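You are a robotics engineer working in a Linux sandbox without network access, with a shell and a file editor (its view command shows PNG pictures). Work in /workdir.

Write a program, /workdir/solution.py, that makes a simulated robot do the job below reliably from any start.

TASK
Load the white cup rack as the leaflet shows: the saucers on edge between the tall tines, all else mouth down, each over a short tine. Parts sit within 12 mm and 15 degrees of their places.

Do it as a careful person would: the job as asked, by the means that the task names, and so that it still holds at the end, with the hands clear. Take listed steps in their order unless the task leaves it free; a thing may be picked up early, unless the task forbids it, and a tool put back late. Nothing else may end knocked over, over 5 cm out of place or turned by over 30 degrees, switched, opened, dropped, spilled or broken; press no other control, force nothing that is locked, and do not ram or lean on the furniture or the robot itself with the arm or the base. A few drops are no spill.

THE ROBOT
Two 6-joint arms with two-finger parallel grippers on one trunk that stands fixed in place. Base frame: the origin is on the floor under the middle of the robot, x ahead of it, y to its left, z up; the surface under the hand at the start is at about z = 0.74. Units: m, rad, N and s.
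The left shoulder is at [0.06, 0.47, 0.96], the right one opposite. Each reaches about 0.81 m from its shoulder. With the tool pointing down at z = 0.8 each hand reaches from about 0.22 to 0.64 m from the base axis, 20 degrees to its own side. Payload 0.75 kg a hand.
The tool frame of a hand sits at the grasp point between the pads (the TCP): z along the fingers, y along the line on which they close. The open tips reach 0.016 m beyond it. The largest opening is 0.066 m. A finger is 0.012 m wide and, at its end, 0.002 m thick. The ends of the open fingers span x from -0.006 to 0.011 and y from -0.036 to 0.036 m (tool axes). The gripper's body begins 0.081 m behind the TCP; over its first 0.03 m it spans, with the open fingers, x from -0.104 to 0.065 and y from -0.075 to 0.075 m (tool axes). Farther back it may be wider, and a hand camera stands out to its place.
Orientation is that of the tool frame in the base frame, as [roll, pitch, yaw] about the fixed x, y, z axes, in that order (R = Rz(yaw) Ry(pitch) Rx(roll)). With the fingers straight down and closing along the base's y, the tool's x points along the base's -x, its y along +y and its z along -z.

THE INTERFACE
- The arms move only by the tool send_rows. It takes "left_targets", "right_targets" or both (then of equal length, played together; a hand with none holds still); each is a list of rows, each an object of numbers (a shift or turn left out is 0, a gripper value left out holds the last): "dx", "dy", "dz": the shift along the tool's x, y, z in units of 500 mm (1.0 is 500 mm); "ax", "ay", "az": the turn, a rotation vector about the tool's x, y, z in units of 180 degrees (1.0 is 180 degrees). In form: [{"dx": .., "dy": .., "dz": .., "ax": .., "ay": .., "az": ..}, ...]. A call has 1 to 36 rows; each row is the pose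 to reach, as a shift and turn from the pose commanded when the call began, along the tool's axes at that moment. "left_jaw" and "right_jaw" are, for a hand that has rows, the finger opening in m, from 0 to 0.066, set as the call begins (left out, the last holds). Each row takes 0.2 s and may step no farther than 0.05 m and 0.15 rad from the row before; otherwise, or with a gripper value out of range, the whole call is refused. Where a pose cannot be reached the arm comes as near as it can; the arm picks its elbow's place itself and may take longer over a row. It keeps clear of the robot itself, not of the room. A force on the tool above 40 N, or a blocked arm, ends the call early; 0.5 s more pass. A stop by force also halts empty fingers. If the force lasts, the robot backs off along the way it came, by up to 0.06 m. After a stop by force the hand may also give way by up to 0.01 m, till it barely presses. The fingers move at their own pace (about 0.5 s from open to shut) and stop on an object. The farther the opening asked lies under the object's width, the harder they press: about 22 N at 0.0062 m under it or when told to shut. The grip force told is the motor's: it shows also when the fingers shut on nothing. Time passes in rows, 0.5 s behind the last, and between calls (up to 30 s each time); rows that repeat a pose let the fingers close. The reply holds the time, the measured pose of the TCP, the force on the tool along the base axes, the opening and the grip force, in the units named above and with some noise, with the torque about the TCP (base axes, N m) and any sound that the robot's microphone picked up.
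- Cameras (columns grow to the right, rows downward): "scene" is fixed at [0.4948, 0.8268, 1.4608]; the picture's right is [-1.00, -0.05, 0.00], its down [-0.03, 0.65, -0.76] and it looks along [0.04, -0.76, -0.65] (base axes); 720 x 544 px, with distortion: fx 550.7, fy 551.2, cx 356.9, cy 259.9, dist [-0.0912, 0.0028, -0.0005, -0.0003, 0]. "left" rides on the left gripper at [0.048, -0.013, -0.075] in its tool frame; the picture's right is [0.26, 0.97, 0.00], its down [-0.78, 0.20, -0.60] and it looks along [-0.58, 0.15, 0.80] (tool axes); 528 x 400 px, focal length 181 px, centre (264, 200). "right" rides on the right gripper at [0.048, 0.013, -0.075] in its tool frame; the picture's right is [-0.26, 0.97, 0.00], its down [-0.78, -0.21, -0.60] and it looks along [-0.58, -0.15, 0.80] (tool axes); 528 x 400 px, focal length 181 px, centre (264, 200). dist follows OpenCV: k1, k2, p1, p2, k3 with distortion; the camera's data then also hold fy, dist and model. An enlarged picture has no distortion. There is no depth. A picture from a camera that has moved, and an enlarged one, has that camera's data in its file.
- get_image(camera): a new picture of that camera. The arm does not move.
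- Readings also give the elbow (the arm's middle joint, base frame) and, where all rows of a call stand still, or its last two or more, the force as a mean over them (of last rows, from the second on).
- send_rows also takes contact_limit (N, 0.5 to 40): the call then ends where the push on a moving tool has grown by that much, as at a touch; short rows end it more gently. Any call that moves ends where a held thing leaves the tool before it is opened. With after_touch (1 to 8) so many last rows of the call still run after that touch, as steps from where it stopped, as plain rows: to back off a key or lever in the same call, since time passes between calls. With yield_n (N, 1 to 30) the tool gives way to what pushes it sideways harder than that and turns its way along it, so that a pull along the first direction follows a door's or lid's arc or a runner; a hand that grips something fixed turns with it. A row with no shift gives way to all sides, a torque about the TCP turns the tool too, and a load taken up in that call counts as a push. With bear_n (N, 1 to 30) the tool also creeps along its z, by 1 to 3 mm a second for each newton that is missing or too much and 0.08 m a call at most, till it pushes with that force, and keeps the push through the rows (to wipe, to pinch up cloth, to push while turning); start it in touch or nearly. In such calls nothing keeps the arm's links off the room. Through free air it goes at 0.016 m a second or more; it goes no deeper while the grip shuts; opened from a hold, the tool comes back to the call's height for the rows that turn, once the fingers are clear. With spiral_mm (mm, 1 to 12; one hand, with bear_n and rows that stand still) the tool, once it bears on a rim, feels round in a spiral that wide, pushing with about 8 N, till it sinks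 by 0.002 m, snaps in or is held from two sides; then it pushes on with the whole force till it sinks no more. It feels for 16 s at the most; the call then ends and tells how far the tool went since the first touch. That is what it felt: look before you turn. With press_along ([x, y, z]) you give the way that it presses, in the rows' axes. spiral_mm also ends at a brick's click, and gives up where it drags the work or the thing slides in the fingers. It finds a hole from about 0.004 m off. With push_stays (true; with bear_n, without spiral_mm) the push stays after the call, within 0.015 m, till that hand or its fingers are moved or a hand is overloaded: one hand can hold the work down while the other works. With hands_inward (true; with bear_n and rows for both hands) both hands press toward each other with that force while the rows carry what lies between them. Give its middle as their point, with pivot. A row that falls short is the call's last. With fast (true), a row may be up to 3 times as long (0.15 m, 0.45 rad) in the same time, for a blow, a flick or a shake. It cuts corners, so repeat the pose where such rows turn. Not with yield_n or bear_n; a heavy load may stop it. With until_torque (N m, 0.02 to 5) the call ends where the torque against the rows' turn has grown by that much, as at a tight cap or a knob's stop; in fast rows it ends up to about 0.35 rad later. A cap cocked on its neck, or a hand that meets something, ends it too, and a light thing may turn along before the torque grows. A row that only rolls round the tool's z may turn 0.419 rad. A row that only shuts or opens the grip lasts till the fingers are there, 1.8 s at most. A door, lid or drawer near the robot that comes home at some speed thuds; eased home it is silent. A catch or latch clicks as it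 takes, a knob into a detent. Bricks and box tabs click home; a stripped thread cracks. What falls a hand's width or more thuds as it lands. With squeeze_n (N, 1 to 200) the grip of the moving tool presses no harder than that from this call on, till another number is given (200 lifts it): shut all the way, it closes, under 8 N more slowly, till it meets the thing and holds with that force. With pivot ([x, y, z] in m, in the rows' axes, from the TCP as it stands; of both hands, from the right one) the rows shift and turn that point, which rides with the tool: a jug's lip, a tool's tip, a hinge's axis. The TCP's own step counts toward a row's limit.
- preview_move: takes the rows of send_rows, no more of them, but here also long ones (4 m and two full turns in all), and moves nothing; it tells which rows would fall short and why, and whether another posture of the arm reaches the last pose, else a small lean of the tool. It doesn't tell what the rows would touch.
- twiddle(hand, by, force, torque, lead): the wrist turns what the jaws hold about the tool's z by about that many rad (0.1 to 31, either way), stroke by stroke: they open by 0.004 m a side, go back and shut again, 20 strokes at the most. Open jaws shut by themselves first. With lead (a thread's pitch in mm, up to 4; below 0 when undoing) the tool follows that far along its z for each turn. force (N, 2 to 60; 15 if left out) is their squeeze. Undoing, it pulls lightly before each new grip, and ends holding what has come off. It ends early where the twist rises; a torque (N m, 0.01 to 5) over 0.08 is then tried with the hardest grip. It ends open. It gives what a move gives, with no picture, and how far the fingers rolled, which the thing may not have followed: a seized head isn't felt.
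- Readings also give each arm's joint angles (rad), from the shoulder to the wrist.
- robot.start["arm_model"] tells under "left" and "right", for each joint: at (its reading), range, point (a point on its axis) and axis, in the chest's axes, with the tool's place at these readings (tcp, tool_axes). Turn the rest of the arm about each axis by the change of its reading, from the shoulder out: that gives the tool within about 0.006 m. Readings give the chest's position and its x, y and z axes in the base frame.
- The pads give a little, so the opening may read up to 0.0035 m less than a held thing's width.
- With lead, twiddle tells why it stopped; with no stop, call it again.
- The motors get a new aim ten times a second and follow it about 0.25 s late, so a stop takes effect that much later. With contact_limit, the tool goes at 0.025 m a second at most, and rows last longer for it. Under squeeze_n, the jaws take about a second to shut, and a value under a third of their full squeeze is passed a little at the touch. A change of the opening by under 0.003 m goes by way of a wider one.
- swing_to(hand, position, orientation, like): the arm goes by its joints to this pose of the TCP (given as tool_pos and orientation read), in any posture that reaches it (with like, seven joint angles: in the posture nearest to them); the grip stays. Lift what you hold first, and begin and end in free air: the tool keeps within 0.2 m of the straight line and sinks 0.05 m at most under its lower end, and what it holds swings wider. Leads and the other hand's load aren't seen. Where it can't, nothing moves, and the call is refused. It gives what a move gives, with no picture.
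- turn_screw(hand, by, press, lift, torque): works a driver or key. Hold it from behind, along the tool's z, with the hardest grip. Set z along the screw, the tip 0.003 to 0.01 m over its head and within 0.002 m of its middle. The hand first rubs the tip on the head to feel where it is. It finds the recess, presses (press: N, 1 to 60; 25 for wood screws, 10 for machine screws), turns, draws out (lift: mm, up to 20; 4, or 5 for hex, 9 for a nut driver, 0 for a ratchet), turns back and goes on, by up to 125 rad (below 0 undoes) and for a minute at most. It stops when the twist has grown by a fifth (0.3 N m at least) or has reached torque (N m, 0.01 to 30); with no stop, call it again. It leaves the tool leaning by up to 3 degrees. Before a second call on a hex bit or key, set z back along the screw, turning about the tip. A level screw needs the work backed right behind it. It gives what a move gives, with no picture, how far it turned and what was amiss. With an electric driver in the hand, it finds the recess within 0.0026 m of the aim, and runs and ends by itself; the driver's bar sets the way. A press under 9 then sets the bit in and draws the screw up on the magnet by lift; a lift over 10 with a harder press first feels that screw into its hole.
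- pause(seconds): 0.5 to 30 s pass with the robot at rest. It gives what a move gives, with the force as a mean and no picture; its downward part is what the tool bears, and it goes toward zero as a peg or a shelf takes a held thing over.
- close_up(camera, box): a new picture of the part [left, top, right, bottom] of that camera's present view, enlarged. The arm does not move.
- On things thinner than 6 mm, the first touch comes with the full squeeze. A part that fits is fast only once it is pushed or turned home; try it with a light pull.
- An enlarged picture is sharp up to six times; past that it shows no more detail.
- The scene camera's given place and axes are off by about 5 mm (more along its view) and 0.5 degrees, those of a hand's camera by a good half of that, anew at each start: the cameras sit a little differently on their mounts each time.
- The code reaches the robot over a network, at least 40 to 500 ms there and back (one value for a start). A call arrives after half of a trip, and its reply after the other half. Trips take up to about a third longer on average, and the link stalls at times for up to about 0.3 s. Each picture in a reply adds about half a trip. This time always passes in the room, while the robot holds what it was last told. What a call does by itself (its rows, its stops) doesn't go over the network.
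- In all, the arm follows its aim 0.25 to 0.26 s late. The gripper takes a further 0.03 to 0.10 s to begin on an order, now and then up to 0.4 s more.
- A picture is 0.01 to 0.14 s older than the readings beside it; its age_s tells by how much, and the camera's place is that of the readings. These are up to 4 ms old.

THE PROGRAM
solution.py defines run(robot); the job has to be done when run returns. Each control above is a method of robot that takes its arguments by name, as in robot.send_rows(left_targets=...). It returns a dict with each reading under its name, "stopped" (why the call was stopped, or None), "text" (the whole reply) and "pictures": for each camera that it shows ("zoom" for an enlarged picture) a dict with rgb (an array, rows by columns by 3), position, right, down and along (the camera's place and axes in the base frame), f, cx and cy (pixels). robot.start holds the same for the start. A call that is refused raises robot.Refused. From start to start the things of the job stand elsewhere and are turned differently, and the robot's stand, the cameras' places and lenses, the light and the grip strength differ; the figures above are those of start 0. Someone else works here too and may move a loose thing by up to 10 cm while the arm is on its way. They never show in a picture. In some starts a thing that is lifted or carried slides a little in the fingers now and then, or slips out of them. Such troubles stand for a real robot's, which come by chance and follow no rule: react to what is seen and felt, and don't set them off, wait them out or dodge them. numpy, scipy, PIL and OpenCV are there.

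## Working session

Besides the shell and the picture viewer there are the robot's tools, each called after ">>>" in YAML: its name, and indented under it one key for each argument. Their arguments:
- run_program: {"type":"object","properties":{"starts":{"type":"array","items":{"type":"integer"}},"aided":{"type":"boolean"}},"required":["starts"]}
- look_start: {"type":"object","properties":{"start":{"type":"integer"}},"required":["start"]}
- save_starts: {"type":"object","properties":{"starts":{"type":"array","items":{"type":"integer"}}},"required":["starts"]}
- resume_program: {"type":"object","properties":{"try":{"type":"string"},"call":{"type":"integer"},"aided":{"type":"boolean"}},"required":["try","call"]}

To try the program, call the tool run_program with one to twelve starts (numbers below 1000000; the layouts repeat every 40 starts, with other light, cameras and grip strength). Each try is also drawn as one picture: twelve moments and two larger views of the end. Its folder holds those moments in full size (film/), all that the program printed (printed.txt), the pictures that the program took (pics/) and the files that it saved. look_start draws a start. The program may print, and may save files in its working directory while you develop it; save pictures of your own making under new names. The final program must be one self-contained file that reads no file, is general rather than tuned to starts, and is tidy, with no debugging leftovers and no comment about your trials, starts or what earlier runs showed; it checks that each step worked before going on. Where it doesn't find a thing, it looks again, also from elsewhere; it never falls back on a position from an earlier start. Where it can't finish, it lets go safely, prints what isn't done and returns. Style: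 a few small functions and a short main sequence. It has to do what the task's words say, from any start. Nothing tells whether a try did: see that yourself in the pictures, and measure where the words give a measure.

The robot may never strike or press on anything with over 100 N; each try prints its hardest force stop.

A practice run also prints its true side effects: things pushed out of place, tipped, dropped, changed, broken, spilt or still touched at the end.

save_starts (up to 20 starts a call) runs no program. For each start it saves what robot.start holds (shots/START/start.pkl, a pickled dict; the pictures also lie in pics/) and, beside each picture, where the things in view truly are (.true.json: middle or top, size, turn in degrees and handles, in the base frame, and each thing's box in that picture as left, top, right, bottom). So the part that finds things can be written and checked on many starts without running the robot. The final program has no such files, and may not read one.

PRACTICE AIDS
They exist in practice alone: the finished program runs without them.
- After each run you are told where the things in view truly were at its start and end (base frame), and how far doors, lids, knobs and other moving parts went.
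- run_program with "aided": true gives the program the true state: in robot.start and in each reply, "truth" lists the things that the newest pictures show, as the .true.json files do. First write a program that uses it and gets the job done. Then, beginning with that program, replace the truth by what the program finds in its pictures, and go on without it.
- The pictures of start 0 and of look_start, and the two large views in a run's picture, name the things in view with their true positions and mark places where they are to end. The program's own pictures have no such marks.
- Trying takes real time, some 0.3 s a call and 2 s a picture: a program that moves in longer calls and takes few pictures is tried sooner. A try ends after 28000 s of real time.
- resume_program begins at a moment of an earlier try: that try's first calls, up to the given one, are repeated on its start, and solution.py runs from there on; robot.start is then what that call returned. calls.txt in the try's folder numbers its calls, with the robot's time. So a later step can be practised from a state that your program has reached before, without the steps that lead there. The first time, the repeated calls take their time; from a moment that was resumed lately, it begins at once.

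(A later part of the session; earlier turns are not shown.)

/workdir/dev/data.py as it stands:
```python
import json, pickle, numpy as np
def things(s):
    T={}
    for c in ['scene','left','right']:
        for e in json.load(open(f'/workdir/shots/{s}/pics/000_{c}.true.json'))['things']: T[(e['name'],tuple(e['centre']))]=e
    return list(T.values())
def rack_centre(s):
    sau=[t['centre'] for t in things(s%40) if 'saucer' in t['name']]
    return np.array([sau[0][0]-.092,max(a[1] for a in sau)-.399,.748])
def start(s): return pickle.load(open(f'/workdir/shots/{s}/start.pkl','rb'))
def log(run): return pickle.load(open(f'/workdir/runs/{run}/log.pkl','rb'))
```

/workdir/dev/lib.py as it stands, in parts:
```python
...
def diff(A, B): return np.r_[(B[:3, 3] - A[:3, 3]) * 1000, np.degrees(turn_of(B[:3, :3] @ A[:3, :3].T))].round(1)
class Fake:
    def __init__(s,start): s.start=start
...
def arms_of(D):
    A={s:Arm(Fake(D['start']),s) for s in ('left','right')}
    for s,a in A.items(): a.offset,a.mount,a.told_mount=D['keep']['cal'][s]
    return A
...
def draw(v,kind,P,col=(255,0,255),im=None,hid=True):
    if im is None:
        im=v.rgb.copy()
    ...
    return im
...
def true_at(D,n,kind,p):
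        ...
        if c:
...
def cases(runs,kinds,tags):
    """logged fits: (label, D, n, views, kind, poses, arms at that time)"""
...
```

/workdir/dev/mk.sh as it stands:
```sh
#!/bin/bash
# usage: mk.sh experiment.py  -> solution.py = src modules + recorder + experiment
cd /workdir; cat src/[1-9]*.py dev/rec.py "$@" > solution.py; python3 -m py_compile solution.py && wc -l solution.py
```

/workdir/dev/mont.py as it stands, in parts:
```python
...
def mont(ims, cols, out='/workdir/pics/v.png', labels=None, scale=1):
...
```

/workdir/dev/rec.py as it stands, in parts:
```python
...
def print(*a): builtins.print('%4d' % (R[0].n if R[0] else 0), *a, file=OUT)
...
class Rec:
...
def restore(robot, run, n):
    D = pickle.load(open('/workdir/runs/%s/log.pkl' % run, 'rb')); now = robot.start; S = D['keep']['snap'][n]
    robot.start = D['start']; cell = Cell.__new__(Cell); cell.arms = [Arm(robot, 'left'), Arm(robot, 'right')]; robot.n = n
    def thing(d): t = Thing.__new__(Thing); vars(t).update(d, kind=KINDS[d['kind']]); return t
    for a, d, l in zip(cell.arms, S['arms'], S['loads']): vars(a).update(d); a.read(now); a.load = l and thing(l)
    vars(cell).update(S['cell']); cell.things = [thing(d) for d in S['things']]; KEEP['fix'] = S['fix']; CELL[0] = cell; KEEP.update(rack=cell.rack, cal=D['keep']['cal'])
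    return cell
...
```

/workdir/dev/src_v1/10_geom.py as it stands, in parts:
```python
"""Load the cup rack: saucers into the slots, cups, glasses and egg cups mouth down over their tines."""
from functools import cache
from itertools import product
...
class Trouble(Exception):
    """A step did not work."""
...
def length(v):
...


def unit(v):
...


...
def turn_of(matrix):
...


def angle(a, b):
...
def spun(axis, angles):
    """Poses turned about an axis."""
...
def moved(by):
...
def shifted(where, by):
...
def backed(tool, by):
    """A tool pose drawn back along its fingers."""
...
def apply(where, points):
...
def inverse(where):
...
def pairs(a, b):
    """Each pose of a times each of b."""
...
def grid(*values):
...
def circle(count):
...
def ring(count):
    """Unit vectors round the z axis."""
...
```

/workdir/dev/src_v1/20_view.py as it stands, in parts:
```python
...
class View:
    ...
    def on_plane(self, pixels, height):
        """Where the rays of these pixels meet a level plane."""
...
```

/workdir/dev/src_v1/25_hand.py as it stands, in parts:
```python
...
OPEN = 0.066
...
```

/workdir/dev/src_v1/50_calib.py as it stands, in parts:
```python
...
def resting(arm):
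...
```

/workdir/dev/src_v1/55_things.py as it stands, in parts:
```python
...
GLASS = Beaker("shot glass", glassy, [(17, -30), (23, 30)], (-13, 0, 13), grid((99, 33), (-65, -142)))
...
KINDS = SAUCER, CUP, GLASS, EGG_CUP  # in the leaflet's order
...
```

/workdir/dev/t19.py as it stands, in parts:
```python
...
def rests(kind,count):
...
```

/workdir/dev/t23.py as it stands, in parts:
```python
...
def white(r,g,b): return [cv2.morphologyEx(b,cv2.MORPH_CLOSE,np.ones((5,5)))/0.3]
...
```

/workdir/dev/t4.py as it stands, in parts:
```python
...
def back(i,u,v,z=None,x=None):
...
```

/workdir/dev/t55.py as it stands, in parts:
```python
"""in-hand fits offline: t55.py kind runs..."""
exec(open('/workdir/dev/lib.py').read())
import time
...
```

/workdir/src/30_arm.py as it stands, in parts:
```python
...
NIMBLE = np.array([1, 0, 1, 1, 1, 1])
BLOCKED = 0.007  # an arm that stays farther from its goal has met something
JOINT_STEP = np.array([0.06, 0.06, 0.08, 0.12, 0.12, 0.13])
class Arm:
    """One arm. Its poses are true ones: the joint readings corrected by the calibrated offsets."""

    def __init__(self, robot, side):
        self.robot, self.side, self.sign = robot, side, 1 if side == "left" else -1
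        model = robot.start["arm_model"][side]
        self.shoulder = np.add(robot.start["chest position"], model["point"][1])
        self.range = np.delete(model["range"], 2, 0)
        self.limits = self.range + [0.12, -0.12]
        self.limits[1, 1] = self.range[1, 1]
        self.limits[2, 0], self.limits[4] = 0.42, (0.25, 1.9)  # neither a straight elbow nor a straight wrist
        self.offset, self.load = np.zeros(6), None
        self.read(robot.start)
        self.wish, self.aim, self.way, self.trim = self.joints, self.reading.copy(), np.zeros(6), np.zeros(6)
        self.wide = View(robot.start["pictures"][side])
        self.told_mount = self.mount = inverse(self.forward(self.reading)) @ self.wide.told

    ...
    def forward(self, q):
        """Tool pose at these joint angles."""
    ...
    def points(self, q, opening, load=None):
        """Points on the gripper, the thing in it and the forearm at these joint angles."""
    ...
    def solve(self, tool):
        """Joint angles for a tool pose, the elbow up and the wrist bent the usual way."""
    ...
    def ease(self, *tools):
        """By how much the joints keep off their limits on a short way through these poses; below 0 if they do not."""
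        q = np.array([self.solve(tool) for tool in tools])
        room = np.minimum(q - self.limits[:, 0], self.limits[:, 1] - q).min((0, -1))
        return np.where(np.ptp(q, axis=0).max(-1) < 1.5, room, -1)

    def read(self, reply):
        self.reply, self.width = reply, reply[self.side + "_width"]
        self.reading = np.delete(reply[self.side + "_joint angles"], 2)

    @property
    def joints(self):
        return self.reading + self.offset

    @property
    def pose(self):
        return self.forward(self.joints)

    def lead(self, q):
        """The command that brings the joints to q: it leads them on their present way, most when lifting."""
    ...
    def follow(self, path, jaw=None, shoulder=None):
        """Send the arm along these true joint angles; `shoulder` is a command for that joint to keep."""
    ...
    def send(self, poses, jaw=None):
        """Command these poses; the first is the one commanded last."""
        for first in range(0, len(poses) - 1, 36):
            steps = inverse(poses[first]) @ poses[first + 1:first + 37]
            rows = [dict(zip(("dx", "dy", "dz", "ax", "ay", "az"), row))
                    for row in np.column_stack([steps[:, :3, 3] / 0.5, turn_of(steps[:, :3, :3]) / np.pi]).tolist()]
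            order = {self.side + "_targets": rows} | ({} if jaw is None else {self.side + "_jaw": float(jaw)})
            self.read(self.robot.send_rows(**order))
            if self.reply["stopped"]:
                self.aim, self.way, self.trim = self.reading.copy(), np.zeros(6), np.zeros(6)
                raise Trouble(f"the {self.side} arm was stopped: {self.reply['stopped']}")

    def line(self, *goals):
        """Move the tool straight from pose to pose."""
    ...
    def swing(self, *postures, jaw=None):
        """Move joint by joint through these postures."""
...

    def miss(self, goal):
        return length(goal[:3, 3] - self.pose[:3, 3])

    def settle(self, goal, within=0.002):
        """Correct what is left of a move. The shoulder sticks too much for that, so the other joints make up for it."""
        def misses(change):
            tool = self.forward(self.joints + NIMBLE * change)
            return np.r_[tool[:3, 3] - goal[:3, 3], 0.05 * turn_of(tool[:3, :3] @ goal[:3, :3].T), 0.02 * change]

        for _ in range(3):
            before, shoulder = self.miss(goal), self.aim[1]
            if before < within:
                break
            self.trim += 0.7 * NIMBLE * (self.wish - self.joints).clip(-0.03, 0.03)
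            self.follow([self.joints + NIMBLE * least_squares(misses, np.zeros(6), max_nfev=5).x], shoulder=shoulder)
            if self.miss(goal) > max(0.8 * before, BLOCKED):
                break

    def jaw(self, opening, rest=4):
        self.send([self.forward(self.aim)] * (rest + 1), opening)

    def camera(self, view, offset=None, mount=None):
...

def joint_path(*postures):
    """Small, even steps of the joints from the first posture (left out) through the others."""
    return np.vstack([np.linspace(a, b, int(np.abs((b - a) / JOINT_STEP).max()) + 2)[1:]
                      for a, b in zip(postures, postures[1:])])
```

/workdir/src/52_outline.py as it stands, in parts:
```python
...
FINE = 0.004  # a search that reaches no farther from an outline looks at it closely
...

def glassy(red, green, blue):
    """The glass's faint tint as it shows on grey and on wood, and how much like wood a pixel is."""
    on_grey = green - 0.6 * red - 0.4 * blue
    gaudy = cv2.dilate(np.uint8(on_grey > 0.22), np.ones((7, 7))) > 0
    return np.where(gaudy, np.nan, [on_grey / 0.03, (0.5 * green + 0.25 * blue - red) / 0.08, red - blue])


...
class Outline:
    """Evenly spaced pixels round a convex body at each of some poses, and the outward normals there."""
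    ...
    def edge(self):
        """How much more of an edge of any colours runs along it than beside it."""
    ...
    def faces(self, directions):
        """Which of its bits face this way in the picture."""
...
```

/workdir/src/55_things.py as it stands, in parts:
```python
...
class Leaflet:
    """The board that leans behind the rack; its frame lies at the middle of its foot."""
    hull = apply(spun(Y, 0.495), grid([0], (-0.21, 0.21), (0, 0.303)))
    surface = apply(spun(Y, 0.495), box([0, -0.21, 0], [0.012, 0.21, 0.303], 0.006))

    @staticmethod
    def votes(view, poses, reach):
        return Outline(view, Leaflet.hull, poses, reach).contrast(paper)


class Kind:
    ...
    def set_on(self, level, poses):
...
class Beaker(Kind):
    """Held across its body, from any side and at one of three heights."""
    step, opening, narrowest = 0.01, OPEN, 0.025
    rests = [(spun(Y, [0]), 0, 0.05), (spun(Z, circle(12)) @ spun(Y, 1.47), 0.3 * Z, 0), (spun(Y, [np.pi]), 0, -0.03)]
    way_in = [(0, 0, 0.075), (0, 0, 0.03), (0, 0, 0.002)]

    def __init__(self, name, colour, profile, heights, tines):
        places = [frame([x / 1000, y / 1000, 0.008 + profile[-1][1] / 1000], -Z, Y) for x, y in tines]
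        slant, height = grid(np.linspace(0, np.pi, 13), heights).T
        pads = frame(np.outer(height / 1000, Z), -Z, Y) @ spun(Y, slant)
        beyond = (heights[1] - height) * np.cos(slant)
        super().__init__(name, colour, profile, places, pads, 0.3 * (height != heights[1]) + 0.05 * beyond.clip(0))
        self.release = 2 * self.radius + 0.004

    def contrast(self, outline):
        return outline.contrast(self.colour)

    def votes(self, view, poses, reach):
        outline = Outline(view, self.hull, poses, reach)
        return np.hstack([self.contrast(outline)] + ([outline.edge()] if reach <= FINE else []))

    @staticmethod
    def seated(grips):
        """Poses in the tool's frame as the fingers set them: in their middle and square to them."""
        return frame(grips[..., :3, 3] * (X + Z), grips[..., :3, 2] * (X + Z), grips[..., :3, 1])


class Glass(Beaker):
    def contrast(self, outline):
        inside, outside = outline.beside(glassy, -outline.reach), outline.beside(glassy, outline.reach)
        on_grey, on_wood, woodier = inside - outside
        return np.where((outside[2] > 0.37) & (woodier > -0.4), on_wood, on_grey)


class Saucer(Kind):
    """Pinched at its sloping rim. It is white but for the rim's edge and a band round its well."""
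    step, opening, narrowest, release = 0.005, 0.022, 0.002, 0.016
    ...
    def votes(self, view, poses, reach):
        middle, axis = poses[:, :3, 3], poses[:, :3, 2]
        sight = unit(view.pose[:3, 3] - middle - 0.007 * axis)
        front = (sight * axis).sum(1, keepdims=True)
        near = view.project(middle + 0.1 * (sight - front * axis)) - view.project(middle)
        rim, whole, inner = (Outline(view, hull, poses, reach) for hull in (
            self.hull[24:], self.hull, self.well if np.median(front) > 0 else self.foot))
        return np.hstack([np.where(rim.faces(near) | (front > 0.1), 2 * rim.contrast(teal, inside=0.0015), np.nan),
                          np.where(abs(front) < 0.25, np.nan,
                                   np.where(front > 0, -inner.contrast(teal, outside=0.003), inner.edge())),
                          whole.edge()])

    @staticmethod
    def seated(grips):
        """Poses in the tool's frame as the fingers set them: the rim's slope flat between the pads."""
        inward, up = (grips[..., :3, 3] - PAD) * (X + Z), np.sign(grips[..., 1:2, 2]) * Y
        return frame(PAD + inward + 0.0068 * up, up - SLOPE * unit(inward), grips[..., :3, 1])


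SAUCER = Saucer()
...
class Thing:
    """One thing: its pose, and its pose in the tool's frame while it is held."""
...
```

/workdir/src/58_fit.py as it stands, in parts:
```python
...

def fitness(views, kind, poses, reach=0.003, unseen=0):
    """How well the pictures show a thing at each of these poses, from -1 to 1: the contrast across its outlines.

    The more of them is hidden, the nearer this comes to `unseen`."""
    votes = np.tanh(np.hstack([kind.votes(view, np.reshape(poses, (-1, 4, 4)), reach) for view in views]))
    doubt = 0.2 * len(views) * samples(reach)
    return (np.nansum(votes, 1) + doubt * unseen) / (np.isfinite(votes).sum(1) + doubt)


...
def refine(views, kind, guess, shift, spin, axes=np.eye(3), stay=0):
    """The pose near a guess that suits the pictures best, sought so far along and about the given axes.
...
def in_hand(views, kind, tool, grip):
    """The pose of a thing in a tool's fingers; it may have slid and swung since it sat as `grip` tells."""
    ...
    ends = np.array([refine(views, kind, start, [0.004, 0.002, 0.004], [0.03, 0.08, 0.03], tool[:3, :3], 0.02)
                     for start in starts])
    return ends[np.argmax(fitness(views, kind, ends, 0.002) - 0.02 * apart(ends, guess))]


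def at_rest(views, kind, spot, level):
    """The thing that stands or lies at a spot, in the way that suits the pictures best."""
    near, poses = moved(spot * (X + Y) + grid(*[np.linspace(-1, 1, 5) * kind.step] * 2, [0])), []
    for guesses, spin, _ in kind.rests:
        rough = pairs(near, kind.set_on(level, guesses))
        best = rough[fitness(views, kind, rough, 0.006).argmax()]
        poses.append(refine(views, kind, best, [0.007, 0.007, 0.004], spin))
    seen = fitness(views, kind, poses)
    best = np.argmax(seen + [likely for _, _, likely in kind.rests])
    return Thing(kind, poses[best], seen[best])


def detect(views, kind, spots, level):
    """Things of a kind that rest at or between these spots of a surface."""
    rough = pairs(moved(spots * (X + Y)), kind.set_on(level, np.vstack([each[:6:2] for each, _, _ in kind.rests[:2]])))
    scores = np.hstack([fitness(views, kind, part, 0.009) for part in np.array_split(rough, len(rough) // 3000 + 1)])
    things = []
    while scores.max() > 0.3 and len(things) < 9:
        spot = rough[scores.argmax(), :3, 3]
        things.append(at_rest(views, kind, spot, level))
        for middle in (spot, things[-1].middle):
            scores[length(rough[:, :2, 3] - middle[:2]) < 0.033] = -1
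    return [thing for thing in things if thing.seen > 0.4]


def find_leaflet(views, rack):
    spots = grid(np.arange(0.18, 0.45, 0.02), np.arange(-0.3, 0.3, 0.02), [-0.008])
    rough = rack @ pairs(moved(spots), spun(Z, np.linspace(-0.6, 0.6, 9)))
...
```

View /workdir/pics/v.png

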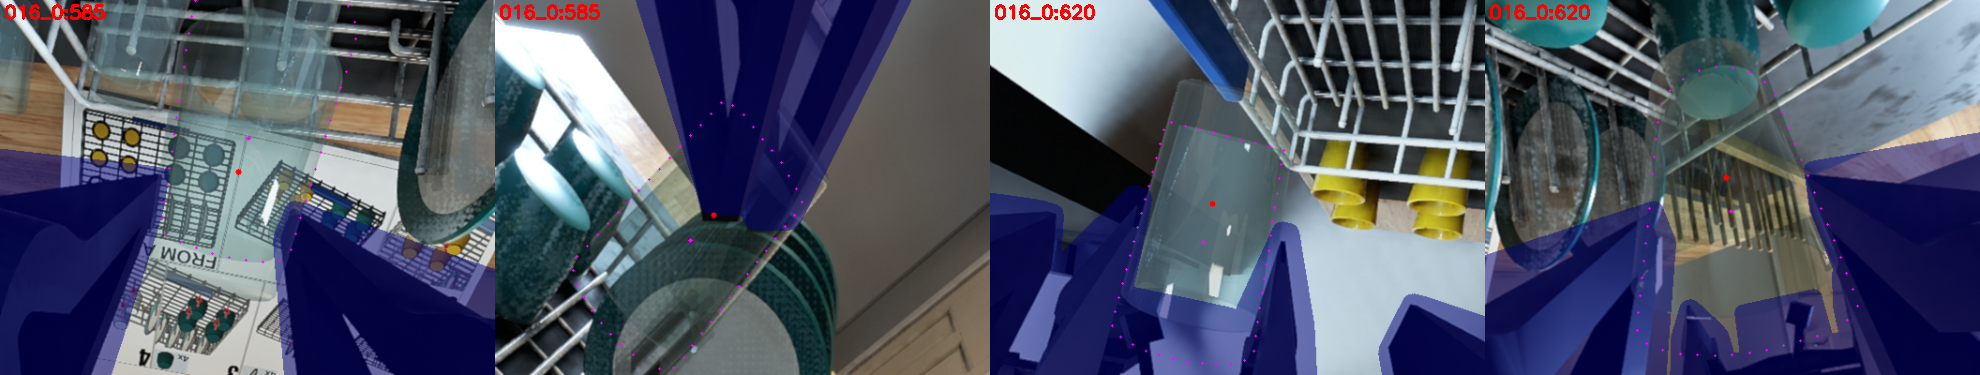

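```bash
cd /workdir; export OMP_NUM_THREADS=1 OPENBLAS_NUM_THREADS=1; cat > dev/t60.py <<'E'
"""profiles from pictures"""
exec(open('/workdir/dev/lib.py').read())
from scipy.optimize import minimize
K=KINDS[int(sys.argv[1])]; C=[]
for label,D,n,views,kind,(guess,old),A in cases(['016'],[K],['check']):
    p,t=true_at(D,n,kind,old[:3,3])
    if p is None or length(p-old[:3,3])>.0035 or abs(t['tilt']-np.degrees(angle(old[:3,2],Z)))>4: continue
    P=refine(views,kind,pose(old[:3,:3],(p+old[:3,3])/2),.002,.04,stay=.05); C+=[(v,P[None]) for v in views]
print(len(C))
hull=lambda pr:np.vstack([ring(24)*r/1000+Z*h/1000 for r,h in pr])
def sc(pr,w=(1,1)):
    s=[]
    for v,P in C:
        o=Outline(v,hull(pr),P,.0015); s.append([np.nansum(np.tanh(K.contrast(o))),np.nansum(np.tanh(o.edge()))])
    return np.mean(s,0)/48
def climb(pr,free):
    pr=np.array(pr,float); best=sc(pr).sum()
    for step in (2,1,.5):
        for _ in range(3):
            for i,j in free:
                for d in (step,-step):
                    q=pr.copy(); q[i,j]+=d; s=sc(q).sum()
                    if s>best: best,pr=s,q
    print(pr.tolist(),sc(pr).round(3))
pr=np.column_stack([K.radii,K.heights])*1000; print('now',pr.tolist(),sc(pr).round(3))
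if K is GLASS: climb(pr,[(0,0),(1,0),(0,1),(1,1)]); climb([(14.5,-21),(21,30)],[(0,0),(0,1)])
else: climb([pr[0],((pr[0,0]+2*pr[-1,0])/3,-12),pr[-1]],[(0,0),(1,0),(1,1),(2,0),(2,1),(0,1)])
E
(python3 dev/t60.py 2; python3 dev/t60.py 3) > /tmp/o2 & python3 dev/t60.py 1; wait; cat /tmp/o2
```

```text
100
now [[21.0, -27.0], [25.5, 0.0], [27.5, 27.0]] [0.442 0.223]
[[21.0, -27.0], [24.333333333333332, -12.0], [27.5, 27.0]] [0.433 0.207]
96
now [[16.8, -30.0], [23.0, 30.0]] [0.415 0.235]
[[16.8, -30.0], [23.0, 30.0]] [0.415 0.235]
[[14.5, -19.5], [21.0, 30.0]] [0.331 0.073]
28
now [[18.4, -22.0], [23.4, 22.0]] [0.408 0.276]
[[18.4, -22.0], [19.73333333333333, -10.5], [23.4, 22.0]] [0.408 0.277]
```

```bash
cd /workdir; export OMP_NUM_THREADS=1 OPENBLAS_NUM_THREADS=1; python3 - <<'E'
p='src/55_things.py'; s=open(p).read()
s=s.replace('''class Glass(Beaker):
''','''class Glass(Beaker):
    """Its hollow shows through it, above a thick foot."""
    hollow = np.vstack([ring(24) * 0.0145 - 0.0195 * Z, ring(24) * 0.021 + 0.03 * Z])

    def votes(self, view, poses, reach):
        inner = [self.contrast(Outline(view, self.hollow, poses, reach))] if reach <= FINE else []
        return np.hstack([super().votes(view, poses, reach), *inner])

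''')
s=s.replace('''    rests = [(spun(Y, [0]), 0, 0.05), (spun(Z, circle(12)) @ spun(Y, 1.47), 0.3 * Z, 0), (spun(Y, [np.pi]), 0, -0.03)]
''','''    rests = [(spun(Y, [0]), 0, 0.04), (spun(Y, [np.pi]), 0, -0.02)] + [
        (spun(Z, headings) @ spun(Y, 1.47), 0.3 * Z, 0) for headings in circle(12).reshape(4, 3)]
''')
open(p,'w').write(s)
p='src/58_fit.py'; s=open(p).read()
a=s.index('def at_rest'); b=s.index('def find_leaflet')
s=s[:a]+'''def at_rest(views, kind, spot, level):
    """The thing that stands or lies at a spot, in the way that suits the pictures best."""
    near, found = moved(spot * (X + Y) + grid(*[np.linspace(-1, 1, 5) * kind.step] * 2, [0])), []
    for guesses, spin, likely in kind.rests:
        rough = pairs(near, kind.set_on(level, guesses))
        scores = fitness(views, kind, rough, 0.006)
        if scores.max() > 0.25 or not found:
            where = refine(views, kind, rough[scores.argmax()], [0.007, 0.007, 0.004], spin)
            found.append((fitness(views, kind, where)[0] + likely, where))
    where = refine(views, kind, max(found, key=lambda each: each[0])[1], 0.004, 0.15, stay=0.05)
    return Thing(kind, where, fitness(views, kind, where)[0])


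def detect(views, kind, spots, level):
    """Things of a kind that rest at or between these spots of a surface."""
    rough = pairs(moved(spots * (X + Y)), kind.set_on(level, np.array([each[0] for each, _, _ in kind.rests[:4]])))
    scores = np.hstack([fitness(views, kind, part, 0.009) for part in np.array_split(rough, len(rough) // 3000 + 1)])
    things = []
    while scores.max() > 0.3 and len(things) < 9:
        spot = rough[scores.argmax(), :3, 3]
        things.append(at_rest(views, kind, spot, level))
        for middle in (spot, things[-1].middle):
            scores[length(rough[:, :2, 3] - middle[:2]) < 0.033] = -1
    return [thing for thing in things if thing.seen > SEEN]


'''+s[b:]
s=s.replace('''def fitness(''','''SEEN = 0.3  # the least fitness of a thing that is there


def fitness(''',1)
s=s.replace('''                     for start in starts])
''','''                     for start in starts] + [refine(views, kind, guess, 0.008, 0.12)])
''')
open(p,'w').write(s)
E
cat > dev/t61.py <<'E'
"""scans offline: t61.py kind runs..."""
exec(open('/workdir/dev/lib.py').read())
import time
SEEN=.1; K=KINDS[int(sys.argv[1])]; T=[];F=[];miss=0; t0=time.process_time(); ims=[];lab=[];N=0
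for label,D,n,views,kind,old,A in cases(sys.argv[2:],[K],['scan']):
    N+=1; rack=D['keep']['rack']; level=rack[2,3]-.003; fix=D['keep']['fix']
    c=np.array([v.on_plane(np.array([[264.,200]]),level+.03+.03*(K is SAUCER))[0] for v in views]); spots=(c[::2]+c[1::2])/2; radius=.1 if views[0].focal>300 else .18
    area=grid(*(np.arange(e.min()-radius,e.max()+radius,kind.step) for e in spots.T[:2]),[0]); area=area[length(area[:,None,:2]-spots[:,:2]).min(1)<radius]
    tr={tuple(t['centre']):t for v in views for t in D['log'][v.n-1][2].get('truth') or [] if t['name'].endswith(K.name)}
    tr=[(apply(fix,p),t) for p,t in tr.items()]; got=detect(views,K,area,level); bad=False; s=''
    for g in got:
        p,t=min(tr,key=lambda e:length(e[0]-g.middle),default=(g.middle+1,None))
        if length(p-g.middle)<.02:
            e=np.r_[1000*(p-g.middle),t['tilt']-np.degrees(angle(g.pose[:3,2],Z)),g.seen]; T.append(e)
            if length(e[:3])>7 or abs(e[3])>8: bad=True; s+=' off %s'%e.round(2)
        elif abs(apply(inverse(rack),g.middle)[1])>.2:
            F.append(g.seen)
            if g.seen>.3: bad=True; s+=' false %.2f %s'%(g.seen,(1000*apply(inverse(rack),g.middle)).round())
    for p,t in tr:
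        if length(p[:2]-spots[:,:2]).min()<radius-.02 and abs(apply(inverse(rack),p)[1])>.2 and not any(length(p-g.middle)<.02 and g.seen>.3 for g in got): miss+=1; bad=True; s+=' miss %s'%(1000*apply(inverse(rack),p)).round()
    if bad:
        print(label,radius,s)
        for v in views[:2]:
            im=v.rgb.copy()
            for g in got:
                if g.seen>.3: draw(v,K,g.pose,im=im)
            ims.append(cv2.resize(im,(495,375))); lab.append(label)
T=np.array(T); print(K.name,len(T),'err p50',np.median(abs(T[:,:4]),0).round(1),'p95',np.percentile(abs(T[:,:4]),95,axis=0).round(1),'seen',np.percentile(T[:,4],[0,5,25,50,90]).round(2),'false',np.sort(F)[::-1][:8].round(2),'miss',miss,'cpu %.1f'%((time.process_time()-t0)/N))
if ims: mont(ims[:12],4,'/workdir/pics/v%s.png'%sys.argv[1],labels=lab)
E
(python3 dev/t61.py 0 016; python3 dev/t61.py 3 016) > /tmp/o0 & (python3 dev/t61.py 2 016; python3 dev/t61.py 1 016; python3 dev/t55.py 2 016) >/tmp/o2; wait; cat /tmp/o0 /tmp/o2 | cut -c1-220
```

```text
016_0:60 0.1  miss [ 90. 353.  60.] miss [ 90. 307.  60.]
016_0:64 0.1  off [ 12.33 -10.52   8.36  -1.53   0.13]
016_0:137 0.1  miss [ 90. 261.  60.]
016_1:61 0.18  miss [ 90. 261.  60.]
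016_1:98 0.1  off [-3.41  3.97  6.38  0.45  0.13]
016_14:61 0.1  off [-1.53  1.98 10.66 -2.71  0.34] miss [ 90. 353.  60.] miss [ 90. 307.  60.]
016_14:65 0.1  off [ 4.36 -7.32  6.5   7.85  0.13]
016_14:116 0.1  miss [ 90. 307.  60.]
016_14:167 0.1  miss [ 90. 261.  60.]
016_2:60 0.1  miss [ 90. 307.  60.]
016_2:167 0.1  miss [ 90. 261.  60.]
016_24:65 0.18  miss [ 90. 353.  60.] miss [ 90. 307.  60.] miss [ 90. 261.  60.]
016_24:122 0.1  off [-2.43  0.38  8.36  1.68  0.24] off [-1.94 -3.35  8.    1.62  0.46] miss [ 90. 261.  60.]
016_24:130 0.18  miss [ 90. 353.  60.] miss [ 90. 261.  60.]
016_24:134 0.1  off [0.46 0.23 7.94 0.43 0.14] miss [ 90. 353.  60.]
016_24:142 0.18  miss [ 90. 353.  60.] miss [ 90. 261.  60.]
016_24:154 0.18  miss [ 90. 353.  60.] miss [ 90. 261.  60.]
016_24:158 0.1  off [-0.98 -1.54  8.34  1.53  0.32] off [-3.24  0.1   6.49 -6.15  0.24] miss [ 90. 353.  60.]
016_24:162 0.1  off [-1.3  -1.81 10.09  1.68  0.35]
016_24:170 0.18  miss [ 90. 353.  60.]
016_33:60 0.1  miss [ 90. 353.  60.]
016_33:64 0.1  off [ 0.05 -3.    7.27  1.18  0.34] miss [ 90. 353.  60.] miss [ 90. 261.  60.]
016_33:107 0.1  off [-3.27 -2.18  7.01 -1.64  0.18] off [-1.46 -4.51 12.74  1.9   0.35] miss [ 90. 353.  60.]
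016_33:115 0.18  miss [ 90. 353.  60.]
016_33:119 0.1  off [ 2.12 -2.87  7.5   1.46  0.34]
016_33:127 0.18  miss [ 90. 399.  60.] miss [ 90. 353.  60.]
016_33:131 0.1  off [-0.31 -2.82  6.92  1.22  0.36] off [ 0.56 -4.31  6.53  0.9   0.33]
016_33:192 0.1  off [-2.12 -0.09  8.51  1.87  0.27] miss [ 90. 261.  60.]
016_5:59 0.1  miss [ 90. 353.  60.] miss [ 90. 307.  60.]
016_7:61 0.18  miss [ 90. 261.  60.]
saucer 93 err p50 [0.7 0.8 1.2 0.7] p95 [3.3 4.1 8.4 3.5] seen [0.13 0.17 0.34 0.41 0.55] false [0.3  0.15 0.14] miss 34 cpu 0.9
016_0:689 0.18  off [-4.92  3.79  7.92 -4.9   0.49]
016_0:693 0.1  off [ 1.55  1.29 -0.56 -8.55  0.57]
016_0:805 0.1  off [  2.3    2.54  -7.13 -14.55   0.54]
016_1:746 0.18  off [-1.87  3.36  6.14 -0.28  0.52]
egg cup 25 err p50 [1.1 1.2 0.9 1.6] p95 [2.3 3.4 6.9 8.4] seen [0.45 0.5  0.55 0.6  0.69] false [] miss 0 cpu 1.1
016_0:459 0.18  off [10.65  1.95  1.91  0.96  0.49]
016_0:463 0.1  false 0.37 [ 237. -246.   13.] false 0.36 [ 160. -349.   18.] false 0.33 [ 159. -278.   15.]
016_0:497 0.1  false 0.35 [ 154. -412.   15.]
016_0:601 0.1  false 0.40 [ 226. -228.   14.]
016_1:451 0.1  false 0.30 [  72. -428.   16.]
016_1:499 0.1  false 0.30 [ 164. -406.    9.]
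016_1:624 0.1  false 0.37 [ 165. -212.   11.] false 0.34 [ 167. -328.   23.]
016_1:691 0.18  off [  1.63  -0.74  16.06 176.15   0.3 ]
016_1:708 0.18  off [  1.59  -4.9   16.6  179.73   0.29]
016_1:724 0.18  off [ -2.46   0.95   8.51 179.66   0.24]
016_1:740 0.18  off [ -2.13   1.81   8.81 179.24   0.27]
016_33:468 0.18  false 0.31 [-146. -423.   18.]
016_33:472 0.1  false 0.38 [-221. -542.   27.] false 0.34 [-151. -426.   11.]
016_33:667 0.1  false 0.31 [ 158. -383.   11.] false 0.39 [ 231. -388.   18.] false 0.38 [ 235. -372.   -4.]
016_5:463 0.18  false 0.37 [-207. -342.   14.]
016_5:467 0.1  false 0.36 [-240. -559.   21.] false 0.36 [-240. -559.   21.]
016_5:604 0.1  false 0.31 [ 147. -419.    6.] off [  0.75  14.14  13.03 -85.09   0.32]
016_5:652 0.1  false 0.43 [ 158. -409.    5.]
shot glass 66 err p50 [0.7 0.7 1.3 0.5] p95 [  2.4   3.    8.7 153.4] seen [0.24 0.31 0.51 0.61 0.72] false [0.43 0.4  0.39 0.38 0.38 0.37 0.37 0.37] miss 0 cpu 5.5
016_1:194 0.18  off [-3.93 -1.82  9.97 -3.01  0.46]
016_5:199 0.18  off [-3.25  0.22  8.41 -3.14  0.52]
espresso cup 61 err p50 [1.  0.8 1.6 1.9] p95 [2.8 1.9 4.5 3.8] seen [0.33 0.4  0.49 0.54 0.6 ] false [0.17 0.14 0.14 0.14 0.13 0.11] miss 0 cpu 1.1
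52 med [-0.07  0.38  0.06  0.07  0.55  1.57  1.64] p90 [1.4 1.7 1.6 2.4 0.6 2.5 2.9] fit p5 0.46 cpu 0.9
```

View /workdir/pics/v0.png

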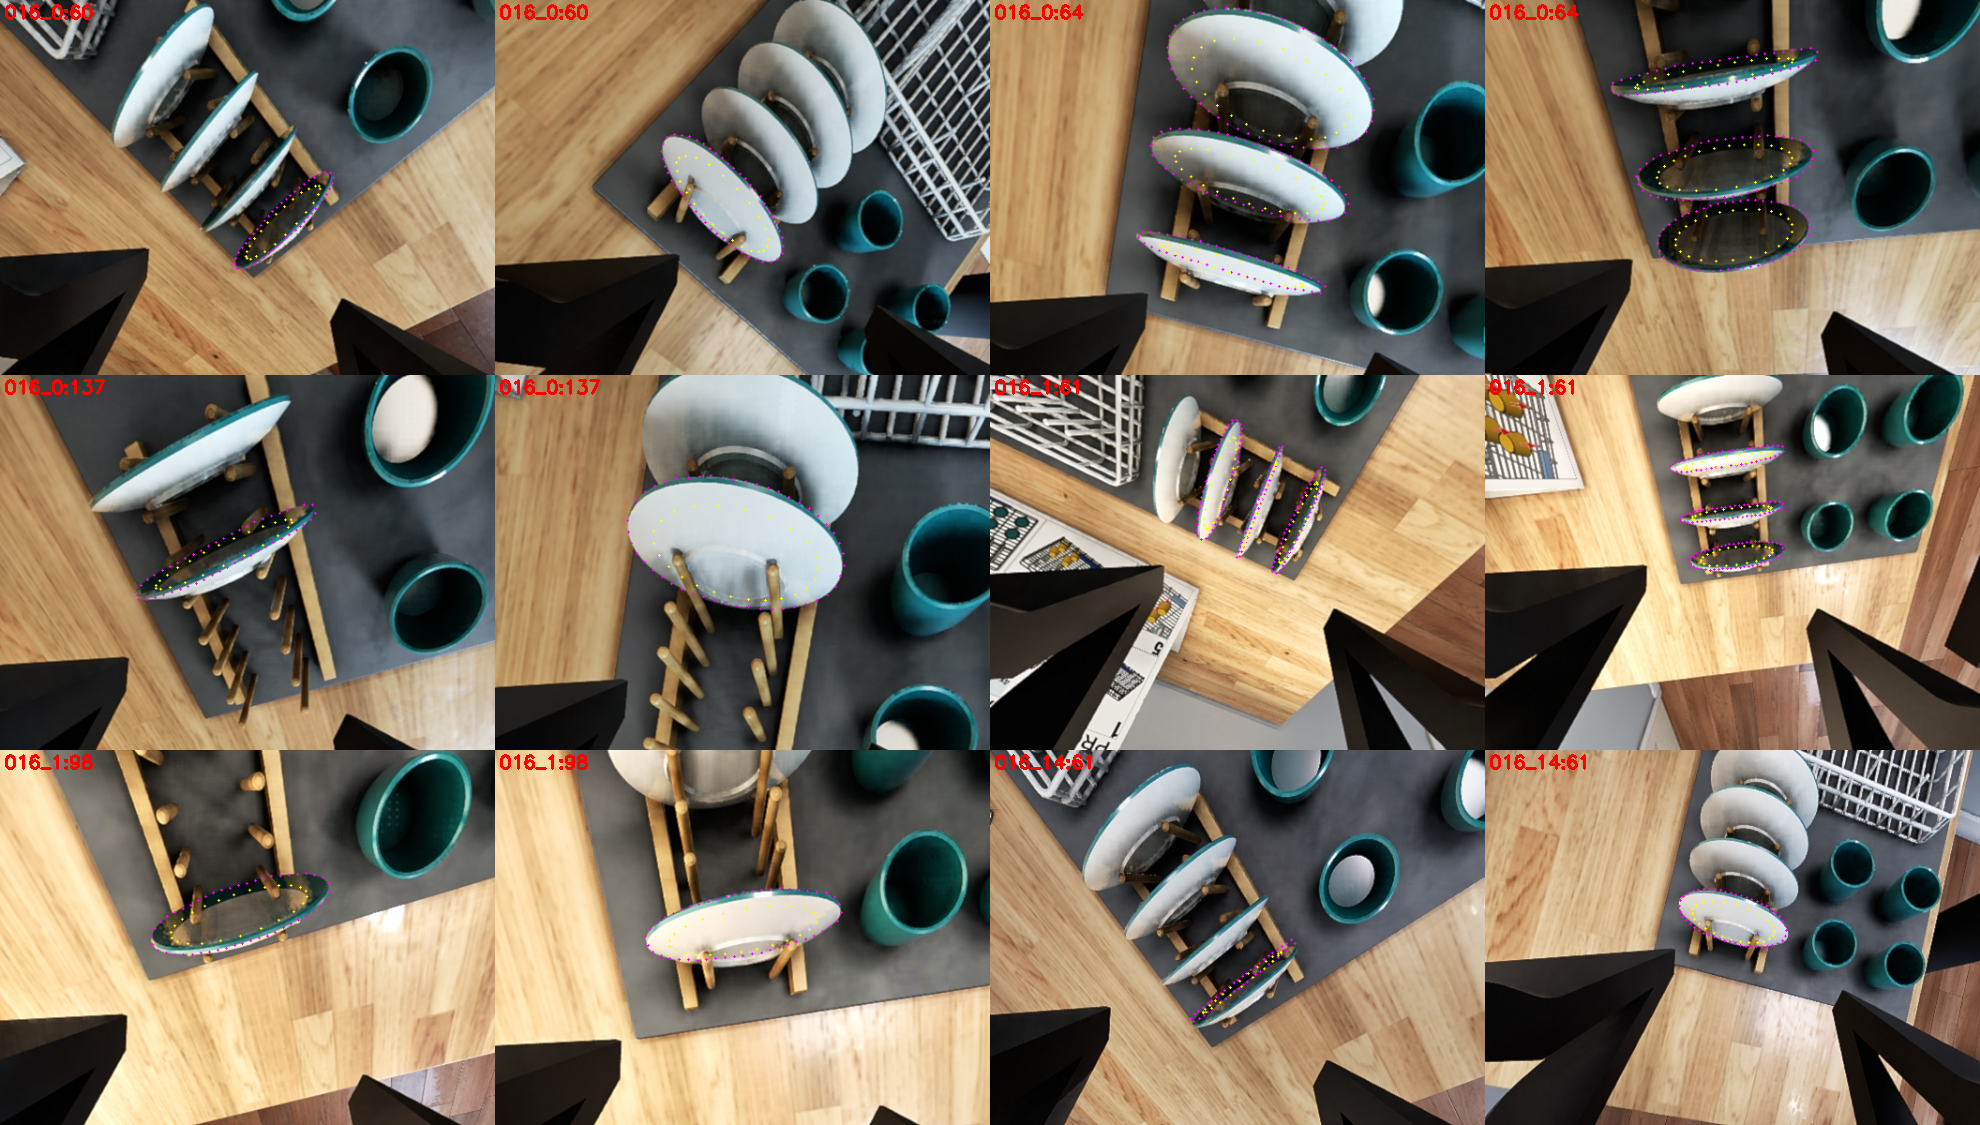

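```bash
cd /workdir; export OMP_NUM_THREADS=1 OPENBLAS_NUM_THREADS=1; python3 - <<'E'
p='src/52_outline.py'; s=open(p).read()
s=s.replace('''def glassy(''','''def white(red, green, blue):
    return [np.minimum(red, blue) / 0.4]


def glassy(''',1)
open(p,'w').write(s)
p='src/55_things.py'; s=open(p).read()
a=s.index("        rim, whole, inner ="); b=s.index("    @staticmethod\n    def seated(grips):\n        \"\"\"Poses in the tool's frame as the fingers set them: the rim")
s=s[:a]+'''        rim, whole, inner = (Outline(view, hull, poses, reach) for hull in (
            self.hull[24:], self.hull, self.well if np.median(front) > 0 else self.foot))
        votes = [(2 * rim.contrast(teal, inside=0.0015), rim.faces(near) | (front > 0.1)),
                 (-inner.contrast(teal, outside=0.003), front > 0.25)]
        if reach > FINE:
            votes += [(whole.contrast(white), ~whole.faces(near) & (front < 0))]
        else:
            votes += [(whole.edge(), True), (inner.edge(), front < -0.5)]
        return np.hstack([np.where(shown, vote, np.nan) for vote, shown in votes])

    def set_on(self, level, poses):
        return super().set_on(level + 0.005, poses)  # the stand holds it off the mat

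'''+s[b:]
open(p,'w').write(s)
E
python3 dev/t61.py 0 016 > /tmp/o0 & python3 dev/t55.py 0 016 >/tmp/o2; wait; cat /tmp/o0 /tmp/o2 | cut -c1-220
```

```text
016_0:60 0.1  miss [ 90. 353.  60.] miss [ 90. 307.  60.]
016_0:64 0.1  off [-0.46 -8.21 -0.56  2.45  0.17]
016_1:61 0.18  off [11.56 -0.74 -3.75 -1.35  0.33] off [ 5.48 -0.96 -9.08 -2.13  0.37]
016_1:98 0.1  off [-1.77  1.6   6.59  2.14  0.29]
016_14:61 0.1  miss [ 90. 307.  60.]
016_14:65 0.1  off [  0.52 -11.34   2.6    2.87   0.16]
016_2:60 0.1  miss [ 90. 307.  60.]
016_2:64 0.1  off [ 3.35 -3.42  6.57  0.9   0.21]
016_24:65 0.18  miss [ 90. 353.  60.] miss [ 90. 307.  60.] miss [ 90. 261.  60.]
016_24:130 0.18  miss [ 90. 353.  60.] miss [ 90. 261.  60.]
016_24:142 0.18  miss [ 90. 353.  60.] miss [ 90. 261.  60.]
016_24:154 0.18  miss [ 90. 353.  60.]
016_24:170 0.18  miss [ 90. 353.  60.]
016_33:60 0.1  miss [ 90. 353.  60.]
016_33:131 0.1  off [2.55 2.72 7.88 2.65 0.3 ]
016_5:59 0.1  miss [ 90. 353.  60.]
016_7:61 0.18  off [18.45  0.44  2.75  1.4   0.29] off [-10.69  -0.61  -5.53  -2.51   0.36] off [-9.03  4.97 -6.3   5.09  0.33]
016_7:108 0.1  false 0.32 [ 50. 397.  61.] false 0.31 [112. 396.  43.] off [-17.62   3.01  -2.98  -3.1    0.2 ]
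saucer 122 err p50 [0.4 0.6 1.  0.5] p95 [3.3 2.7 4.  2.5] seen [0.14 0.24 0.37 0.5  0.57] false [0.32 0.31 0.26 0.22 0.2  0.18 0.18 0.17] miss 15 cpu 1.4
016_14:81 left w4.2 new [ 0.4 -1.   6.6] old [ 0.5 -1.1  3.4] tilt 0 fit 0.44
016_14:131 left w4.3 new [ 3.2 -1.6 12.6] old [ 0.9 -1.1  0.3] tilt -0 fit 0.48
016_2:127 left w3.9 new [-0.8 -1.7  5.4] old [ 1.  -2.5  9.2] tilt 2 fit 0.46
40 med [-0.21  0.28 -0.56  0.12  0.52  1.66  2.71] p90 [1.5 1.5 2.8 2.  0.7 3.2 6.1] fit p5 0.41 cpu 0.9
```

```bash
cd /workdir; export OMP_NUM_THREADS=1 OPENBLAS_NUM_THREADS=1; python3 - <<'E'
p='src/30_arm.py'; s=open(p).read()
s=s.replace('''    def __init__(self, robot, side):
        self.robot, self.side, self.sign = robot, side, 1 if side == "left" else -1
''','''    def __init__(self, robot, side, both):
        self.robot, self.side, self.sign, self.both = robot, side, 1 if side == "left" else -1, both
''')
s=s.replace('''        self.wish, self.aim, self.way, self.trim = self.joints, self.reading.copy(), np.zeros(6), np.zeros(6)
''','''        self.start_anew(astray=False)
''')
s=s.replace('''    @property
    def joints(self):''','''    def start_anew(self, astray):
        """Take the present posture for the commanded one; `astray` tells that this is only a guess."""
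        self.wish, self.aim, self.way, self.trim = self.joints, self.reading.copy(), np.zeros(6), np.zeros(6)
        self.astray = astray

    def confirm_aim(self):
        """Name the commanded pose outright, so that the robot and this program agree on it again."""
        tool = self.forward(self.aim)
        with suppress(self.robot.Refused):
            self.robot.swing_to(hand=self.side, position=tool[:3, 3].tolist(), like=np.insert(self.aim, 2, 0).tolist(),
                                orientation=Rotation.from_matrix(tool[:3, :3]).as_euler("xyz").tolist())
            self.astray = False

    @property
    def joints(self):''')
s=s.replace('''            self.read(self.robot.send_rows(**order))
            if self.reply["stopped"]:
                self.aim, self.way, self.trim = self.reading.copy(), np.zeros(6), np.zeros(6)
                raise Trouble(f"the {self.side} arm was stopped: {self.reply['stopped']}")
''','''            reply = self.robot.send_rows(**order)
            for arm in self.both:
                arm.read(reply)
            if reply["stopped"] or "out of reach" in reply["text"]:
                for arm in self.both if reply["stopped"] else [self]:
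                    arm.start_anew(astray=True)
                raise Trouble(f"the {self.side} arm did not finish a move: {reply['stopped'] or 'out of reach'}")
''')
a=s.index('    def miss(self'); b=s.index('    def jaw(')
s=s[:a]+'''    def miss(self, goal):
        return goal[:3, 3] - self.pose[:3, 3]

    def settle(self, goal, within):
        """Correct what is left of a move, with all joints but the sticky shoulder; False if the hand is held back."""
        def misses(change):
            tool = self.forward(self.joints + NIMBLE * change)
            return np.r_[tool[:3, 3] - goal[:3, 3], 0.05 * turn_of(tool[:3, :3] @ goal[:3, :3].T), 0.02 * change]

        for patience in (1, 1, 1, 2, 2):
            before, shoulder = self.miss(goal), self.aim[1]
            if length(before / within) < patience:
                break
            self.trim += 0.7 * NIMBLE * (self.wish - self.joints).clip(-0.03, 0.03)
            self.follow([self.joints + NIMBLE * least_squares(misses, np.zeros(6), max_nfev=5).x], shoulder=shoulder)
            left = self.miss(goal) @ unit(before)
            if left > BLOCKED and left > 0.8 * length(before):
                return False
        return length(self.miss(goal)) < 2 * BLOCKED

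'''+s[b:]
s=s.replace("BLOCKED = 0.007  # an arm that stays farther from its goal has met something","BLOCKED = 0.007  # a hand that stays farther from its goal, and gets no nearer, has met something")
s=s.replace('''def joint_path(''','''def both_arms(robot):
    arms = []
    arms += [Arm(robot, side, arms) for side in ("left", "right")]
    return arms


def joint_path(''')
open(p,'w').write(s)
p='src/10_geom.py'; s=open(p).read()
s=s.replace("from functools import cache","from contextlib import suppress\nfrom functools import cache")
open(p,'w').write(s)
p='dev/lib.py'; s=open(p).read()
s=s.replace("A={s:Arm(Fake(D['start']),s) for s in ('left','right')}","A={a.side:a for a in both_arms(Fake(D['start']))}")
open(p,'w').write(s)
p='dev/rec.py'; s=open(p).read()
s=s.replace("cell.arms = [Arm(robot, 'left'), Arm(robot, 'right')]","cell.arms = both_arms(robot)")
open(p,'w').write(s)
E
cat > dev/e11.py <<'E'
@recorded
def run(robot):
    b, a = both_arms(robot)
    for each in (a, b): each.swing(each.solve(resting(each)))
    def tour(tag):
        Q = []
        for q in ([0.45, 0.3, 1.3, 0.3, 1.1, -0.6], [0.1, 0.2, 1.5, -0.3, 1.3, 0.6], a.solve(resting(a))):
            a.swing(np.array(q)); Q.append(diff(a.forward(a.aim), a.forward(a.reading)))
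        print(tag, *Q)
    tour('first'); tour('again')
    r = a.reading; t = R[0].t; a.astray = True; a.confirm_aim(); print('confirm', a.astray, R[0].t - t, 1000 * (np.delete(LOG[-1][2]['right_joint angles'], 2) - r), [l for l in LOG[-1][2]['text'].split('\n') if ':' not in l[:22]])
    tour('after confirm')
    T = a.forward(a.aim); a.swing(np.array([0.3, 0.6, 0.6, 0, 0.9, 0])); T = a.forward(a.aim)
    try: a.send([shifted(T, X * d) for d in (0, .02, .04, .06, .08, .08)])
    except Trouble as e: print(e, a.astray, b.astray)
    tour('after out of reach')
    a.confirm_aim(); tour('after confirm')
E
dev/mk.sh dev/e11.py
```

```text
1437 solution.py
```

>>> run_program:
  starts: [1]
  aided: true

```text
start 1: the program ran to its end; ended at 67 s after 21 calls; force stops 0; side effects: none; picture: runs/018_start1/film.png
truly, at the start (base frame, m): espresso saucer middle [0.52, 0.399, 0.808], turned -90.0 degrees; espresso saucer middle [0.52, 0.353, 0.808], turned -90.0 degrees; espresso saucer middle [0.52, 0.307, 0.808], turned -90.0 degrees; espresso saucer middle [0.52, 0.261, 0.808], turned -90.0 degrees; espresso cup middle [0.405, 0.38, 0.775], turned -90.0 degrees; espresso cup middle [0.405, 0.285, 0.775], turned -90.0 degrees; espresso cup middle [0.313, 0.38, 0.775], turned -90.0 degrees; espresso cup middle [0.313, 0.285, 0.775], turned -90.0 degrees; shot glass middle [0.604, -0.433, 0.778], turned -67.0 degrees; shot glass middle [0.498, -0.509, 0.76], turned 13.0 degrees; shot glass middle [0.567, -0.246, 0.778], turned 74.0 degrees; shot glass middle [0.701, -0.287, 0.77], turned -108.0 degrees; egg cup middle [0.388, -0.28, 0.77], turned -90.0 degrees; egg cup middle [0.388, -0.372, 0.77], turned -90.0 degrees; egg cup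 middle [0.307, -0.263, 0.77], turned -86.0 degrees; egg cup middle [0.316, -0.366, 0.77], turned -5.0 degrees
truly, at the end (base frame, m): espresso saucer middle [0.52, 0.399, 0.808], turned -90.0 degrees; espresso saucer middle [0.52, 0.307, 0.808], turned -90.0 degrees; espresso saucer middle [0.52, 0.261, 0.808], turned -90.0 degrees; espresso cup middle [0.405, 0.38, 0.775], turned -90.0 degrees; espresso cup middle [0.405, 0.285, 0.775], turned -90.0 degrees; espresso cup middle [0.313, 0.38, 0.775], turned -90.0 degrees; espresso cup middle [0.313, 0.285, 0.775], turned -90.0 degrees; shot glass middle [0.604, -0.433, 0.778], turned -67.0 degrees; shot glass middle [0.498, -0.509, 0.76], turned 13.0 degrees; shot glass middle [0.567, -0.246, 0.778], turned 74.0 degrees; shot glass middle [0.701, -0.287, 0.77], turned -108.0 degrees; egg cup middle [0.388, -0.28, 0.77], turned -90.0 degrees; egg cup middle [0.388, -0.372, 0.77], turned -90.0 degrees; egg cup middle [0.307, -0.263, 0.77], turned -86.0 degrees; egg cup middle [0.316, -0.366, 0.77], turned -5.0 degrees
```

```bash
cd /workdir; cat runs/018_start1/out.txt | sed 's/  */ /g'
```

```text
 5 first [-2. -5.5 3.5 0.3 0.4 -0.4] [ 3.6 1. -10.8 0.9 1.2 0.4] [ 5.9 -2.9 -1.9 0.6 0.5 -0.4]
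 8 again [-2.5 -5. -0.6 0.1 0.6 -0.3] [ 3.1 1.3 -14.1 1.1 1.3 0.3] [ 1.3 -3. -0.5 0.6 0.2 -0.4]
 9 confirm False 1.0 [18. 0. 2. -7. 0. 9.] []
 12 after confirm [-0.7 -2.2 -7.6 -0.8 1.1 -0.2] [ 3.5 2.5 -17.6 -0.2 2.2 0.2] [ 2. 0.3 -3.1 -0.3 1.2 -0.4]
 14 the right arm did not finish a move: out of reach True False
 17 after out of reach [ 5.1 2.2 -9.4 -0.4 0.2 -0.3] [ 5.1 2.2 -9. 0.6 -0.2 0.1] [ 3.3 2.1 -3.4 0.5 -1.2 -0.6]
 21 after confirm [-0.7 -0.8 -6.5 -0.7 0.9 0.1] [ 3.2 2.9 -16.5 -0. 2. 0.3] [ 2.7 1.9 -4.8 -0.2 1.1 -0.2]
 21 end t 67 cpu 1 rss 100 wall 26
```

```bash
cd /workdir; export OMP_NUM_THREADS=1 OPENBLAS_NUM_THREADS=1
cat > dev/e12.py <<'E'
@recorded
def run(robot):
    arms = both_arms(robot); rng = np.random.default_rng(int(1e4 * robot.start['left_tool_pos'][0])); out = KEEP['id'] = []
    for a in arms: a.swing(a.solve(resting(a))); a.confirm_aim()
    for a in arms:
        n = 0
        while n < 22:
            p = rng.uniform([.3, -.12, .9], [.66, .5, .97]) * [1, a.sign, 1]; h = np.arctan2(*(p - a.shoulder)[1::-1]) + rng.normal() * .6
            T = moved(p) @ spun(Z, h) @ spun(Y, np.pi - rng.uniform(0, 1.4)) @ spun(Z, rng.choice([0, 0, np.pi]) + rng.normal() * .4)
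            W = [shifted(backed(T, .025), .06 * Z), backed(T, .025), T, shifted(T, .08 * Z)]
            if a.ease(*W) < 0.02: continue
            P = a.points(joint_path(a.joints, a.solve(W[0]), a.solve(T)), OPEN)
            if P[..., 2].min() < .885 or P[..., 0].max() > .66 or (a.sign * P[..., 1]).min() < -.2 or P[..., 1].min() < -.58: continue
            n += 1
            try:
                for i, w in enumerate(W):
                    a.line(w) if i else a.swing(a.solve(w))
                    out.append((a.side, i, a.wish, a.aim, a.reading, a.way))
            except Trouble as e: print(e); a.confirm_aim()
        a.swing(a.solve(resting(a)))
E
dev/mk.sh dev/e12.py
```

```text
1440 solution.py
```

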